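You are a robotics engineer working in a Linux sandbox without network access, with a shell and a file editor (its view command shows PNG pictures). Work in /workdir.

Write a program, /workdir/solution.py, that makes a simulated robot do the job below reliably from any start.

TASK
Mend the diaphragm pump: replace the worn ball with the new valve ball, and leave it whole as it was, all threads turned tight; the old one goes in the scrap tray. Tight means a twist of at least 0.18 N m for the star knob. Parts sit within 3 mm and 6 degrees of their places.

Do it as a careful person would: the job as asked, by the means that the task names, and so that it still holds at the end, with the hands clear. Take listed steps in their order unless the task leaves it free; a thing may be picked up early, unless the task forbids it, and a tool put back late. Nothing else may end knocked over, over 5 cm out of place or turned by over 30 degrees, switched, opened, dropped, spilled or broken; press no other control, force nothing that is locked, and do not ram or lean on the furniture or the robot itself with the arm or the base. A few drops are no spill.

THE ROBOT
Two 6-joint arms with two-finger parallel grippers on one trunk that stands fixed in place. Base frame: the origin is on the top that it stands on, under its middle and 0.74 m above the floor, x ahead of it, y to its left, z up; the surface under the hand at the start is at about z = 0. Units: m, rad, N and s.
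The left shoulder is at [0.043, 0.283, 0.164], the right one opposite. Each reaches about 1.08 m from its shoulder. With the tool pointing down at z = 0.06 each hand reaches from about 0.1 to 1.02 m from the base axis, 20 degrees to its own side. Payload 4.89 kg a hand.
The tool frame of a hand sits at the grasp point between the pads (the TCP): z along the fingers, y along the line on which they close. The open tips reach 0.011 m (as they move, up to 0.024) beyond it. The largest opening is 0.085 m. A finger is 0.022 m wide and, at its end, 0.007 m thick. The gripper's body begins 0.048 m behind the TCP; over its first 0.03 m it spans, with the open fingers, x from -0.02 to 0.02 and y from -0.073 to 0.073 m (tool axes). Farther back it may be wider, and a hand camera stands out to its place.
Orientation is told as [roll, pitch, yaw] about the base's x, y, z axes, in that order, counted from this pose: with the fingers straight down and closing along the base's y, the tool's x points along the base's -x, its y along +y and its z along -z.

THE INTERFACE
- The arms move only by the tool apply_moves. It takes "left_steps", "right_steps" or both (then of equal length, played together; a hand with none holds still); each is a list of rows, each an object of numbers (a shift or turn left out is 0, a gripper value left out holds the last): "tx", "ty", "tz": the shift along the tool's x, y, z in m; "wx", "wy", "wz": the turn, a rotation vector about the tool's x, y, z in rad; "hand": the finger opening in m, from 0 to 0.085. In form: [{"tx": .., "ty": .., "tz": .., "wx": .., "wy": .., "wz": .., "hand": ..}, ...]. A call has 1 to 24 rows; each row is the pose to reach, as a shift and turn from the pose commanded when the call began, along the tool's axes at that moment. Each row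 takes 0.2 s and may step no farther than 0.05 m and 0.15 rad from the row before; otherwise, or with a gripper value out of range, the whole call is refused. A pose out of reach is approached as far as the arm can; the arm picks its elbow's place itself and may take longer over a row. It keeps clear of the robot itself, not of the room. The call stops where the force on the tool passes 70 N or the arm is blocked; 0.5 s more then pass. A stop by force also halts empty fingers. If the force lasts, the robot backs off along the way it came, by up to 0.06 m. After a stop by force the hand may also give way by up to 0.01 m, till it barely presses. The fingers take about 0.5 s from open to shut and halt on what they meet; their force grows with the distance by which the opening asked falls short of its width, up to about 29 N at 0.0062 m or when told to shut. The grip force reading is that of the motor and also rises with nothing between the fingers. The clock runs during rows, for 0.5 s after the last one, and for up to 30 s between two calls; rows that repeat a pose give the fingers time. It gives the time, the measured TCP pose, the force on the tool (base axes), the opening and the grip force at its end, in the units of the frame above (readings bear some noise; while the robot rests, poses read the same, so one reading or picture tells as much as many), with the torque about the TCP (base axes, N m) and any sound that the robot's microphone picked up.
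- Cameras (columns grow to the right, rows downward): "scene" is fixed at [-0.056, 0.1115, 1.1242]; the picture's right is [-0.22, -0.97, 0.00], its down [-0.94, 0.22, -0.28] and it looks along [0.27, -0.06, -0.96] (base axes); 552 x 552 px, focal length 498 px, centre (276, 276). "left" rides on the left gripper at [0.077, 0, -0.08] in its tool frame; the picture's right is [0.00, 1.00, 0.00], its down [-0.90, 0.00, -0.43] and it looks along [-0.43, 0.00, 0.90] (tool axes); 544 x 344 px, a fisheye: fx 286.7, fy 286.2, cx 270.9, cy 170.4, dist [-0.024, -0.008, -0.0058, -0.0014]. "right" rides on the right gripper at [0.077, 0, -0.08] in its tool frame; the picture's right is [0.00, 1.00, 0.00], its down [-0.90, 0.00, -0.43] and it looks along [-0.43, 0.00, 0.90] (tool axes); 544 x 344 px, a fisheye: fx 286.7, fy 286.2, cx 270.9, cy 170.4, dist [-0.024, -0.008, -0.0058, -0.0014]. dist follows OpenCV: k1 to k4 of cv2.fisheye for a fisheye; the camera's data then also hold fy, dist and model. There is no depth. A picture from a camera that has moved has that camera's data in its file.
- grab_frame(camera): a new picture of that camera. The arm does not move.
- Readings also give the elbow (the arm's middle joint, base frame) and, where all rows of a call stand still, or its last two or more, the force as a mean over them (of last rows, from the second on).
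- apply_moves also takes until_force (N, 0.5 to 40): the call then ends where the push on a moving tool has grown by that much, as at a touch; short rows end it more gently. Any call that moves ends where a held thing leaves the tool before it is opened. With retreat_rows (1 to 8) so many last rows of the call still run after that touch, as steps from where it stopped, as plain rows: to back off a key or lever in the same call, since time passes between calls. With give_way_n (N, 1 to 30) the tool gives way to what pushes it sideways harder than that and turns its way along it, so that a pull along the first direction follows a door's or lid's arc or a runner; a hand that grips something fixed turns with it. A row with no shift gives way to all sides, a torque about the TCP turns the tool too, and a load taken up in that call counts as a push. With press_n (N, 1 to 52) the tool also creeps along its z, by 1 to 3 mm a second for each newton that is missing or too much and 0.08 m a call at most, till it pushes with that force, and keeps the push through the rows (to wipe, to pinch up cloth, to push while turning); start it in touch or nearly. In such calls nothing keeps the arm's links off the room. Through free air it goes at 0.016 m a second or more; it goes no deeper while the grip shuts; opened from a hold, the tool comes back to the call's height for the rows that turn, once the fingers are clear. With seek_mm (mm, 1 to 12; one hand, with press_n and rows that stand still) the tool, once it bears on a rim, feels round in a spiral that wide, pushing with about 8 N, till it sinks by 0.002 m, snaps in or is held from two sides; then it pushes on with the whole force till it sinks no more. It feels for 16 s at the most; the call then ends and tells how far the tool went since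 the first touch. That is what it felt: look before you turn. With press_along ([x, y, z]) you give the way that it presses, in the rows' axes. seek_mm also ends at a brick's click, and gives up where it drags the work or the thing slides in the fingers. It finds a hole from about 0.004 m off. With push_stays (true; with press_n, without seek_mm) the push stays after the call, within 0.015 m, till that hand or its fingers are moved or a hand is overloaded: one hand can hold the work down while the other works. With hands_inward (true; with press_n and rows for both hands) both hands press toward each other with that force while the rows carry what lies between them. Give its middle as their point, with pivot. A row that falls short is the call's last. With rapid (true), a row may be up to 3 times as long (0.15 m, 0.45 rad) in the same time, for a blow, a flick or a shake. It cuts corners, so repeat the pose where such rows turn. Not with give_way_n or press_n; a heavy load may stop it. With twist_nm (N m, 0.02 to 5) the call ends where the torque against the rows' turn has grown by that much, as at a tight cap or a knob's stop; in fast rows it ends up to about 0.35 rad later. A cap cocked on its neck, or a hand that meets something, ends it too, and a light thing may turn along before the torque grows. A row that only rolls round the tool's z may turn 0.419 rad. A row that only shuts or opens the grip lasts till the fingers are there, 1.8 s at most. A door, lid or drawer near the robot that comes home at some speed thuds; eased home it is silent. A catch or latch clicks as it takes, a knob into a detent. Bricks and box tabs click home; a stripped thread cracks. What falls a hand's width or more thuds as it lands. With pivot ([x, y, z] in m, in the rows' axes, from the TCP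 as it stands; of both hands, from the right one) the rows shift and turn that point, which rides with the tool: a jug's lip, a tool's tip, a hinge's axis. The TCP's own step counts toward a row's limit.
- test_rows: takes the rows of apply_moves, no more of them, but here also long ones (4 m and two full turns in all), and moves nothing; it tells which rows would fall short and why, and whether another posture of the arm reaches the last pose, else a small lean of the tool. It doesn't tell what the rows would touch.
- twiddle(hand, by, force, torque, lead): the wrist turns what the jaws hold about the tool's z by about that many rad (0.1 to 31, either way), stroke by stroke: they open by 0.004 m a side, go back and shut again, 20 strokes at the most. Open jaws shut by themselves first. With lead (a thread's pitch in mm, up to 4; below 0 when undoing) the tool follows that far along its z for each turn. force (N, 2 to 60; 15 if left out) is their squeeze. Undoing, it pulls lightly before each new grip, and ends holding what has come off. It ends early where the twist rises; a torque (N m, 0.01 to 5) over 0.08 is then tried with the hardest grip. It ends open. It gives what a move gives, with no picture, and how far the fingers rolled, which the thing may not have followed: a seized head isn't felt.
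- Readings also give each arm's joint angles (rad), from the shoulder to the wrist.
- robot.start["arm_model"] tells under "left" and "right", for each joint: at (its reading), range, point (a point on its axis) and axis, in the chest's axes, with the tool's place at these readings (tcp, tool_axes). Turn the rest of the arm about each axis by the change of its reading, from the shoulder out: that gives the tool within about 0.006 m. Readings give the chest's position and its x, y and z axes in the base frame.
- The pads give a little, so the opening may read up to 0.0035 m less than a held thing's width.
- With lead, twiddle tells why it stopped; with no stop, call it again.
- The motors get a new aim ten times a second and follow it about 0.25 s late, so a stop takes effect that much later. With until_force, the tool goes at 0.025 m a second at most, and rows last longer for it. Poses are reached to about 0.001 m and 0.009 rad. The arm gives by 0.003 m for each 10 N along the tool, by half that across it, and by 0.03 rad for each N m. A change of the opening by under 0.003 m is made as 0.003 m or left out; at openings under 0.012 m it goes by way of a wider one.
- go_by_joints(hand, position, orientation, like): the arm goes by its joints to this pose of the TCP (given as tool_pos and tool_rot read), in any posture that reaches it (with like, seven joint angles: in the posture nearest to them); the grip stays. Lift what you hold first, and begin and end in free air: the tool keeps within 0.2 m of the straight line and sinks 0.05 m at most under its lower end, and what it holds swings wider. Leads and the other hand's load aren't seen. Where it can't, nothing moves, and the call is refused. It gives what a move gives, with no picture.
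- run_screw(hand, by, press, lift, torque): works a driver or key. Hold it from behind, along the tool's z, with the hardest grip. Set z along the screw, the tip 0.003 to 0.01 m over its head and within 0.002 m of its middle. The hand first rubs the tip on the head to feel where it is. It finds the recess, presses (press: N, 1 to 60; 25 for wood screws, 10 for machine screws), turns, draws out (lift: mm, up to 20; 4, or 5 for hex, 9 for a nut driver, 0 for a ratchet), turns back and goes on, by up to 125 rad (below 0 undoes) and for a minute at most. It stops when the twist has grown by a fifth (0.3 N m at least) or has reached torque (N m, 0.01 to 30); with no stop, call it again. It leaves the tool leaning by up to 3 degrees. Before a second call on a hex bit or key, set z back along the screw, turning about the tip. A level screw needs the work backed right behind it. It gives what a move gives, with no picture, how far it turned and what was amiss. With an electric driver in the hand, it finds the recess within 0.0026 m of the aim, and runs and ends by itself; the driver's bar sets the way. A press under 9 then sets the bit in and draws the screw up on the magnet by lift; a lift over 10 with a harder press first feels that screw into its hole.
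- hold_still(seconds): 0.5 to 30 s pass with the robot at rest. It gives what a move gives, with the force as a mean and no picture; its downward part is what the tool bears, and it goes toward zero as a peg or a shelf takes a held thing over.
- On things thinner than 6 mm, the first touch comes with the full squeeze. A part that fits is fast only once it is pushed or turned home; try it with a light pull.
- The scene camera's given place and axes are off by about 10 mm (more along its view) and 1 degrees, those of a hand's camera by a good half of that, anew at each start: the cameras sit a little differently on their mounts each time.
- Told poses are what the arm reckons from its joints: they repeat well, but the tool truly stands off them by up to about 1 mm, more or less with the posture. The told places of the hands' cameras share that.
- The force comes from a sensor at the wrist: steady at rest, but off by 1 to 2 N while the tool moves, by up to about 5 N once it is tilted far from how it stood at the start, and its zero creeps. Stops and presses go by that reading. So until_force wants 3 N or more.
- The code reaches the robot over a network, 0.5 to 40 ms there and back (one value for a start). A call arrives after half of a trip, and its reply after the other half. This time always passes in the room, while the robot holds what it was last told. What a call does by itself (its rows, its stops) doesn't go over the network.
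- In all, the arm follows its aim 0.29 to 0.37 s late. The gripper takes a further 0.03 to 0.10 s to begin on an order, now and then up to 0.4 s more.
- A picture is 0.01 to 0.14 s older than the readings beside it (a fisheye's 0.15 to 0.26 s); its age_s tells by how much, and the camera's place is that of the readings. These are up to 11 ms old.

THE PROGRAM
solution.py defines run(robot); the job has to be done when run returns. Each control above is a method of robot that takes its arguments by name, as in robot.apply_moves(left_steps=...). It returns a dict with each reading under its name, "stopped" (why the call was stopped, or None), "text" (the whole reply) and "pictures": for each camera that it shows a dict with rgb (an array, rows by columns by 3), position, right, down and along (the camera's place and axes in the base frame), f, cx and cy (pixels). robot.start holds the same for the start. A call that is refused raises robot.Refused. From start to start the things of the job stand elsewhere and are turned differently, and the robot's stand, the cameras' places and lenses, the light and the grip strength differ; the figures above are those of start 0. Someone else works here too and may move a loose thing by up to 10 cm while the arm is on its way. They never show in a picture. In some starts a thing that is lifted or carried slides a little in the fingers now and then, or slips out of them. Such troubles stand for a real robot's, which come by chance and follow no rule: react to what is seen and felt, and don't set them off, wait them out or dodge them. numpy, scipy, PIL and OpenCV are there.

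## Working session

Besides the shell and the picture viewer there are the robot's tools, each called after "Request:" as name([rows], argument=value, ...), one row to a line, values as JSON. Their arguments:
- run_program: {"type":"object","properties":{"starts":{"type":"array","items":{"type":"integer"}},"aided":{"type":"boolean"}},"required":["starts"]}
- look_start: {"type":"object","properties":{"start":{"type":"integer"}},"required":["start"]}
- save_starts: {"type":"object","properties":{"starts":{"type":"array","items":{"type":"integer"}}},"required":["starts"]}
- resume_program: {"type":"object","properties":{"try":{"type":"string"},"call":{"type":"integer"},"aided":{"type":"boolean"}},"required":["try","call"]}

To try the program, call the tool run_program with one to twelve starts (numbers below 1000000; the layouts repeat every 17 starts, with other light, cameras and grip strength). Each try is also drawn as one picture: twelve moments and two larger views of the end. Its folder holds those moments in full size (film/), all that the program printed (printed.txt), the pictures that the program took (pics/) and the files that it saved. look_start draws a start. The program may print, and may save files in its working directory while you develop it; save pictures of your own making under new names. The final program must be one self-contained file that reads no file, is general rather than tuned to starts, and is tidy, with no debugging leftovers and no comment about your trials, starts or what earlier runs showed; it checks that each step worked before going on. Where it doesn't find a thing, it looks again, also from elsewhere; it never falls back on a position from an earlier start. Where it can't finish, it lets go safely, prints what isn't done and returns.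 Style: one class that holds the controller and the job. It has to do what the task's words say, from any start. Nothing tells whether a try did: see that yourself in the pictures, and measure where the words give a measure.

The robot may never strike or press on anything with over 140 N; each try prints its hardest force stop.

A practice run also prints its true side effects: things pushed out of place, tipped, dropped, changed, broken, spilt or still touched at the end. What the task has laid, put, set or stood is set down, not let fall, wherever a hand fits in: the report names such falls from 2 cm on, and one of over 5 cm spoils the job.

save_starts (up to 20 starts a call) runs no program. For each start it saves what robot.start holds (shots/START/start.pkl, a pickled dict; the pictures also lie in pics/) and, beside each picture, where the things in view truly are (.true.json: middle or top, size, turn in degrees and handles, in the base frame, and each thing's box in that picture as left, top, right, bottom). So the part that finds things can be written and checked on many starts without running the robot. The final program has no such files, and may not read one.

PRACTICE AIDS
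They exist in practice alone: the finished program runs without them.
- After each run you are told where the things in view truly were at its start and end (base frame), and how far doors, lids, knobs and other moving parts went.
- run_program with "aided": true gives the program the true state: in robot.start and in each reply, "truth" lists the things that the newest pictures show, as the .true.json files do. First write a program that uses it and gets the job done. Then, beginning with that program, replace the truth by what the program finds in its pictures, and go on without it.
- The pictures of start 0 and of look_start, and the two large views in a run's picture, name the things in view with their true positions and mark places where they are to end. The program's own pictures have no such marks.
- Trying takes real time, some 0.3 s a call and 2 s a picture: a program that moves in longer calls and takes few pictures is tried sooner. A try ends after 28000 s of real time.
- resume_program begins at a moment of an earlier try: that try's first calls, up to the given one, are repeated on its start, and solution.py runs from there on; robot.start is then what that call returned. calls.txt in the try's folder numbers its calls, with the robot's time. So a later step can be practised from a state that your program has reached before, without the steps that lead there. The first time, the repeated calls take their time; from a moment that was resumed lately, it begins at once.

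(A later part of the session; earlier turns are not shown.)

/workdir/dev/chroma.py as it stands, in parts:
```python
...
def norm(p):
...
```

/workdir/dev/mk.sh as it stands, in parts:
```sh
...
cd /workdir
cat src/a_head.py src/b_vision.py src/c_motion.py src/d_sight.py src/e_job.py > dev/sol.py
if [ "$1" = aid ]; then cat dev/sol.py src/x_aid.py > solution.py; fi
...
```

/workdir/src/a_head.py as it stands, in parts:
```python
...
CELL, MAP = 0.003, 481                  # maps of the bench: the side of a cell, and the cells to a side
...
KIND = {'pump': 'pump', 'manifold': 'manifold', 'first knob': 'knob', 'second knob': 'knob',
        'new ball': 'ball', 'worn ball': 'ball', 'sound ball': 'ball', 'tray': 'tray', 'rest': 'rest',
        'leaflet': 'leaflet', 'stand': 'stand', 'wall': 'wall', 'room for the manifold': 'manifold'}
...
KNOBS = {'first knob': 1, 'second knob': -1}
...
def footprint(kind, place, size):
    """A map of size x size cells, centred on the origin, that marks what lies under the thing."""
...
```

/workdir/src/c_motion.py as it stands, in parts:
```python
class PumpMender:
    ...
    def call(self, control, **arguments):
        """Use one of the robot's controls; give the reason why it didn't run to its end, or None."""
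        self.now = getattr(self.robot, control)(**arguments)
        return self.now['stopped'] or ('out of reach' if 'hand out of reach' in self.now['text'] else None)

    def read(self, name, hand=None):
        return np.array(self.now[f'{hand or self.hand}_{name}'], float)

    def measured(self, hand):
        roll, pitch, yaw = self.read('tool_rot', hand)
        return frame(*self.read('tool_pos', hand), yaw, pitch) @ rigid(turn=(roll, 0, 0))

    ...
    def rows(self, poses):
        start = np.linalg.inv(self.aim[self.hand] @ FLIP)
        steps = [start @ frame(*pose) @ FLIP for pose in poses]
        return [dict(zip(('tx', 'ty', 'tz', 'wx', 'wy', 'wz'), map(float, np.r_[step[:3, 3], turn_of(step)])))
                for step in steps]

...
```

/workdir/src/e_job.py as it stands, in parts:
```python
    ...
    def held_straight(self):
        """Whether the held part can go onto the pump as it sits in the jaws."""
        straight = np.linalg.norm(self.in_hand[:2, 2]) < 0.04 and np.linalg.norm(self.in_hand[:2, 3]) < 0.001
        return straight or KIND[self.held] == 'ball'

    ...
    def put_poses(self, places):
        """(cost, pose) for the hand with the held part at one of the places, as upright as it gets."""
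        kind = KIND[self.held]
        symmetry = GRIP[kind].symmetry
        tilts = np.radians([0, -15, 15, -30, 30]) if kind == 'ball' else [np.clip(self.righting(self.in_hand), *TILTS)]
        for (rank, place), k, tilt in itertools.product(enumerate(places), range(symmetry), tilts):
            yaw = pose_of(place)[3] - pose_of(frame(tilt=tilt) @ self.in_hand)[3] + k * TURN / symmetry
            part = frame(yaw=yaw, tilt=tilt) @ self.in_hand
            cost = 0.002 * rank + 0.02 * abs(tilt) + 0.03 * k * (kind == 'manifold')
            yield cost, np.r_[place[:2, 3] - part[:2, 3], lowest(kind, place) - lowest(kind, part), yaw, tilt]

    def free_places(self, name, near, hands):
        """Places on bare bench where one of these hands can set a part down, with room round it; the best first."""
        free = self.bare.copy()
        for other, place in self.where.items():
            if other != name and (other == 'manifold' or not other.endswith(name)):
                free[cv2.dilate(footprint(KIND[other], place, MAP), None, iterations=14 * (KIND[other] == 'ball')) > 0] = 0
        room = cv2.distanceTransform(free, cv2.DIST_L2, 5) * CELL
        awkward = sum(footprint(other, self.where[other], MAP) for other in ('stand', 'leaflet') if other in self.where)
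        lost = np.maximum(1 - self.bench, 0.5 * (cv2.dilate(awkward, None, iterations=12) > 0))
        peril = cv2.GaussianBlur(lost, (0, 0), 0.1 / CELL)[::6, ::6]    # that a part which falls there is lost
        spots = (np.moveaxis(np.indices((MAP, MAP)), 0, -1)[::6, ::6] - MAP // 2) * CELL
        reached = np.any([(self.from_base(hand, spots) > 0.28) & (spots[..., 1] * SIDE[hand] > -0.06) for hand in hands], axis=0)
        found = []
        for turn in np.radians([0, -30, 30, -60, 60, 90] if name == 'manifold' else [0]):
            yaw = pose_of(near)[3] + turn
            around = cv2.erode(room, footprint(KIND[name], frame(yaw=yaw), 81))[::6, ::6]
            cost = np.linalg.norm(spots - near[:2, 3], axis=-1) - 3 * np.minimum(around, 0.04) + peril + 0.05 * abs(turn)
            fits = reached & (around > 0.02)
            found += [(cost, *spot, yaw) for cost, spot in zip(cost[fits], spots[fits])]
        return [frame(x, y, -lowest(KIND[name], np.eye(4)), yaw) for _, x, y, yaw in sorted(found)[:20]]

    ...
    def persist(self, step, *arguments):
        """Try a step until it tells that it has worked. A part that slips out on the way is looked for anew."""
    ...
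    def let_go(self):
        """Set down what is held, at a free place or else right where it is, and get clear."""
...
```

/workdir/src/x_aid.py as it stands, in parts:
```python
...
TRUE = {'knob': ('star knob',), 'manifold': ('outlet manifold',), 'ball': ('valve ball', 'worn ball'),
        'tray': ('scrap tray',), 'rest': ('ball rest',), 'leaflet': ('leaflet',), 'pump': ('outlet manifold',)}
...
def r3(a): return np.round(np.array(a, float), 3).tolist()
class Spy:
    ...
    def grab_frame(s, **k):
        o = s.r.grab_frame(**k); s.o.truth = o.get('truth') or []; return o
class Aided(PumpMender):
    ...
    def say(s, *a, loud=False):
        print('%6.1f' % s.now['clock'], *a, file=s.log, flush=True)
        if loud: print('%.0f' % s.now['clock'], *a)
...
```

View /workdir/v/a.png

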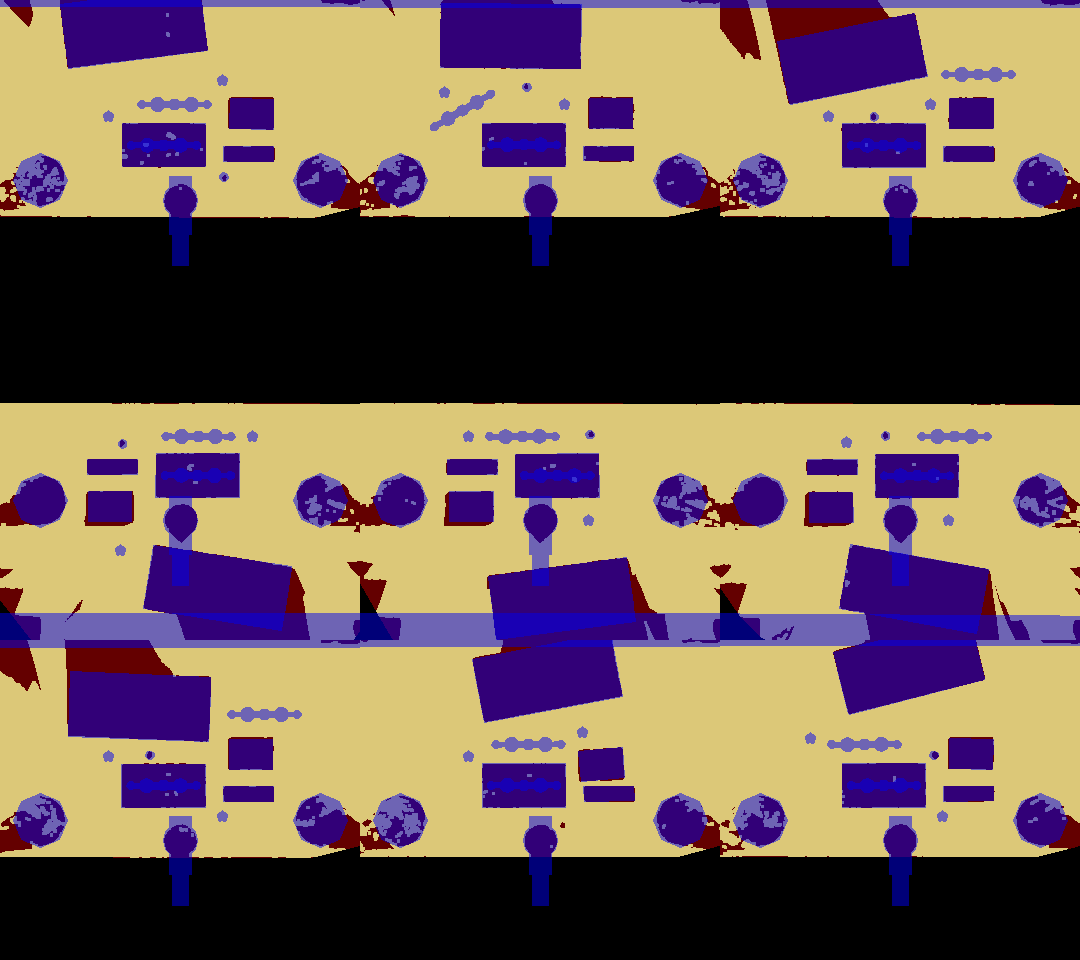

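```bash
cd /workdir; python3 - <<'E'
def sub(f,a,b,n=1):
    s=open(f).read(); assert s.count(a)>=1,(f,a); open(f,'w').write(s.replace(a,b) if n==0 else s.replace(a,b,n))
A,C,D,J='src/a_head.py','src/c_motion.py','src/d_sight.py','src/e_job.py'
sub(J,"- 3 * np.minimum(around, 0.04) + peril","- 3 * np.minimum(around, 0.025) + 2 * peril")
sub(J,"(around > 0.02)","(around > 0.015)")
sub(J,"[::6, ::6]","[::3, ::3]",0)
sub(J,"sorted(found)[:20]]","sorted(found)[:60:2]]")
sub(J,"cost = 0.002 * rank","cost = 0.001 * rank")
E
cat > src/y_drop.py <<'E'


# ---- development only: lets parts fall on purpose, to practise getting them back
class Drops(Aided):
    left = {}; countdown = None; since = None; carrying = False
    def __init__(s, robot):
        super().__init__(robot); s.rng = np.random.default_rng(int(abs(robot.start['pictures']['scene']['rgb'].sum()))); s.drops = []
    def venture(s, poses):
        if s.held and s.left.get(s.held, 0) > 0 and s.held_straight() and s.countdown is None:
            zs = np.array([p[2] for p in poses]); ok = np.nonzero(zs > LEAST_Z)[0]
            if len(ok) and (zs.max() > 0.15 or s.rng.random() < 0.3):
                k = int(s.rng.choice(ok)); poses = poses[:k + 2]; s.countdown = k; s.left[s.held] -= 1
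        return super().venture(poses)
    def send(s, rows, **k):
        if s.countdown is not None:
            if s.countdown < len(rows):
                rows[s.countdown]['hand'] = 0.056; s.countdown = None; name = s.held
                if KIND[name] == 'knob':
                    for r in rows[-2:]: r['wy'] += 0.06
                st = super().send(rows, **k); at = s.measured(s.hand) @ s.in_hand
                s.call('hold_still', seconds=4); s.dropped = (name, at); s.since = s.now['clock']
                return st or 'dropped'
            s.countdown -= len(rows)
        return super().send(rows, **k)
    def spy(s, name):
        s.robot.grab_frame(camera='scene'); s.meta.append(dict(tag='scene', cam='scene', clock=s.now['clock'], truth=s.truth, where={}, mount=s.mount))
        ts = [t for t in s.truth if t['name'] in TRUE[KIND[name]] and (t['name'] == 'worn ball') == (name == 'worn ball')]
        others = [p for n, p in s.where.items() if n != name and KIND[n] == KIND[name] and (n == 'worn ball') == (name == 'worn ball')]
        return [t for t in ts if all(np.linalg.norm(p[:3, 3] - t['centre']) > 0.03 for p in others)]
    def search(s, name):
        d, s.dropped = getattr(s, 'dropped', None), None
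        if d:
            ts = s.spy(name); t = ts[0] if ts else None
            s.say('DROP', name, 'from', r3(d[1][:3, 3]), 'to', t and (r3(t['centre']), t.get('tilt'), 'way %.3f' % np.linalg.norm(d[1][:2, 3] - t['centre'][:2])), loud=True)
            if t and t['centre'][2] < -0.1: s.where.pop(name); raise RuntimeError('on the floor')
        super().search(name)
    def look(s):
        if s.since and s.now['clock'] - s.since > 330: s.since = None; raise RuntimeError('practice time is up')
        return super().look()
    def attempt(s, step, *a):
        try: s.since = None; return s.persist(step, *a)
        except RuntimeError as e:
            s.say('FAILED', step.__name__, a, e, loud=True); s.since = None
            if s.held: s.let_go()
    def mend(s):
        s.persist(s.keep_room); s.left = dict(LEFT)
        if 'first knob' in LEFT:
            s.where.pop('room for the manifold'); s.left = dict.fromkeys(KNOBS, 1)
            for n in [n for n in KNOBS if s.attempt(s.take_off, n)]:
                s.left[n] = LEFT[n] - 1; s.say('DONE', n, n in s.where and s.attempt(s.screw_on, n), loud=True)
        else:
            for step in [*[(s.take_off, n) for n in (*KNOBS, 'manifold')], (s.find_balls,), (s.scrap,), (s.fill_seats,), (s.close_pump,)]:
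                try: s.say('DONE', step[0].__name__, s.attempt(*step), loud=step[0].__name__ in ('close_pump', 'scrap', 'fill_seats'))
                except KeyError as e: s.say('LOST', e, loud=True)
        s.let_go()
def run(robot):
    m = Drops(robot); t = time.process_time()
    try: m.mend()
    except Exception: print(traceback.format_exc()[-900:])
    print('END %.0f' % m.now['clock'], 'cpu', round(time.process_time() - t))
E
cat >> dev/mk.sh <<'E'
if [ "$1" = drop ]; then cat dev/sol.py src/x_aid.py src/y_drop.py > solution.py; echo "$2" >> solution.py; fi
E
sh dev/mk.sh drop "LEFT = {'first knob': 3, 'second knob': 3}; LEAST_Z = 0.1"; cd dev; python3 p2.py; python3 -c "
import ast;ast.parse(open('/workdir/solution.py').read())"
```

```text
017_start2 [0.7  0.03 0.   0.   0.  ] left [ 0.252  0.216  0.029 -1.567 -0.   ] right [ 0.351 -0.207  0.029 -0.309 -0.   ] [ 0.279  0.    -0.    -0.     0.   ]
017_start9 [0.7  0.03 0.   0.   0.  ] left [ 0.297  0.27   0.029  0.325 -0.   ] right [ 0.234 -0.108  0.029  1.576 -0.   ] [ 0.252  0.216 -0.     0.524  0.   ]
017_start12 [0.7  0.03 0.   0.   0.  ] left [ 0.315  0.558  0.029 -0.314 -0.   ] right [ 0.234 -0.108  0.029 -1.56  -0.   ] [ 0.36  -0.252 -0.     0.     0.   ]
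017_start11 [-0.4  -0.04  0.   -3.14  0.  ] left [-0.171  0.261  0.029 -0.944 -0.   ] right [ 0.009 -0.144  0.029  0.944 -0.   ] [ 0.243 -0.072 -0.    -0.001  0.   ]
017_start15 [-0.4  -0.04  0.   -3.14  0.  ] left [ 0.243  0.189  0.029  0.937 -0.   ] right [ 0.    -0.144  0.029  0.935 -0.   ] [ 0.234  0.036 -0.     0.002  0.   ]
017_start8 [-0.4  -0.03  0.    3.14  0.  ] left [ 0.225  0.144  0.029 -0.312 -0.   ] right [ 0.    -0.144  0.029  0.934 -0.   ] [ 0.234 -0.135 -0.     0.     0.   ]
017_start1 [0.7  0.03 0.   0.   0.  ] left [ 0.324  0.54   0.029  0.313 -0.   ] right [ 0.234 -0.108  0.029  1.563 -0.   ] [ 0.36  -0.279 -0.     0.     0.   ]
017_start4 [0.7  0.03 0.   0.   0.  ] left [ 0.297  0.27   0.029  0.312 -0.   ] right [ 0.27  -0.045  0.029  2.837 -0.   ] [ 0.252  0.216 -0.     0.525  0.   ]
017_start7 [0.7  0.03 0.   0.   0.  ] left [ 0.279  0.243  0.029  0.934 -0.   ] right [ 0.324 -0.315  0.029 -0.939 -0.   ] [ 0.27   0.09  -0.     0.002  0.   ]
```

```bash
cd /workdir; python3 - <<'E'
def sub(f,a,b,n=1):
    s=open(f).read(); assert s.count(a)>=1,(f,a); open(f,'w').write(s.replace(a,b) if n==0 else s.replace(a,b,n))
A,C,D,J='src/a_head.py','src/c_motion.py','src/d_sight.py','src/e_job.py'
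sub(J,'''        awkward = sum(footprint(other, self.where[other], MAP) for other in ('stand', 'leaflet') if other in self.where)
        lost = np.maximum(1 - self.bench, 0.5 * (cv2.dilate(awkward, None, iterations=12) > 0))
        peril = cv2.GaussianBlur(lost, (0, 0), 0.1 / CELL)[::3, ::3]    # that a part which falls there is lost
''','''        peril = cv2.GaussianBlur(1. - self.bench, (0, 0), 0.1 / CELL)[::3, ::3]     # of a dropped part rolling off the bench
''')
sub(J,"+ 2 * peril","+ peril")
E
sh dev/mk.sh drop "LEFT = {'first knob': 3, 'second knob': 3}; LEAST_Z = 0.1"; cd dev; python3 p2.py
```

```text
017_start2 [0.7  0.03 0.   0.   0.  ] left [ 0.261  0.216  0.029 -1.567 -0.   ] right [ 0.234 -0.108  0.029  1.576 -0.   ] [ 0.279  0.054 -0.    -0.     0.   ]
017_start9 [0.7  0.03 0.   0.   0.  ] left [ 0.333  0.144  0.029 -0.303 -0.   ] right [ 0.234 -0.108  0.029  1.576 -0.   ] [ 0.279  0.234 -0.    -0.     0.   ]
017_start12 [0.7  0.03 0.   0.   0.  ] left [ 0.252  0.207  0.029 -2.199 -0.   ] right [ 0.234 -0.108  0.029 -1.56  -0.   ] [ 0.333 -0.099 -0.     0.524  0.   ]
017_start11 [-0.4  -0.04  0.   -3.14  0.  ] left [ 0.072  0.108  0.029 -1.573 -0.   ] right [ 0.234 -0.189  0.029  2.829 -0.   ] [-0.009 -0.144 -0.     0.522  0.   ]
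017_start15 [-0.4  -0.04  0.   -3.14  0.  ] left [ 0.072  0.108  0.029 -1.577 -0.   ] right [ 0.027 -0.135  0.029  0.306 -0.   ] [-0.027 -0.153 -0.     0.526  0.   ]
017_start8 [-0.4  -0.03  0.    3.14  0.  ] left [ 0.072  0.108  0.029 -1.569 -0.   ] right [ 0.027 -0.135  0.029  0.306 -0.   ] [-0.027 -0.153 -0.     0.524  0.   ]
017_start1 [0.7  0.03 0.   0.   0.  ] left [ 0.252  0.207  0.029  1.569 -0.   ] right [ 0.243 -0.108  0.029  1.563 -0.   ] [ 0.36  -0.225 -0.     0.     0.   ]
017_start4 [0.7  0.03 0.   0.   0.  ] left [ 0.261  0.216  0.029  1.568 -0.   ] right [ 0.324 -0.081  0.029 -0.304 -0.   ] [ 0.279  0.054 -0.     0.001  0.   ]
017_start7 [0.7  0.03 0.   0.   0.  ] left [ 0.279  0.243  0.029  1.563 -0.   ] right [ 0.333 -0.018  0.029 -0.311 -0.   ] [ 0.279  0.09  -0.     0.002  0.   ]
```

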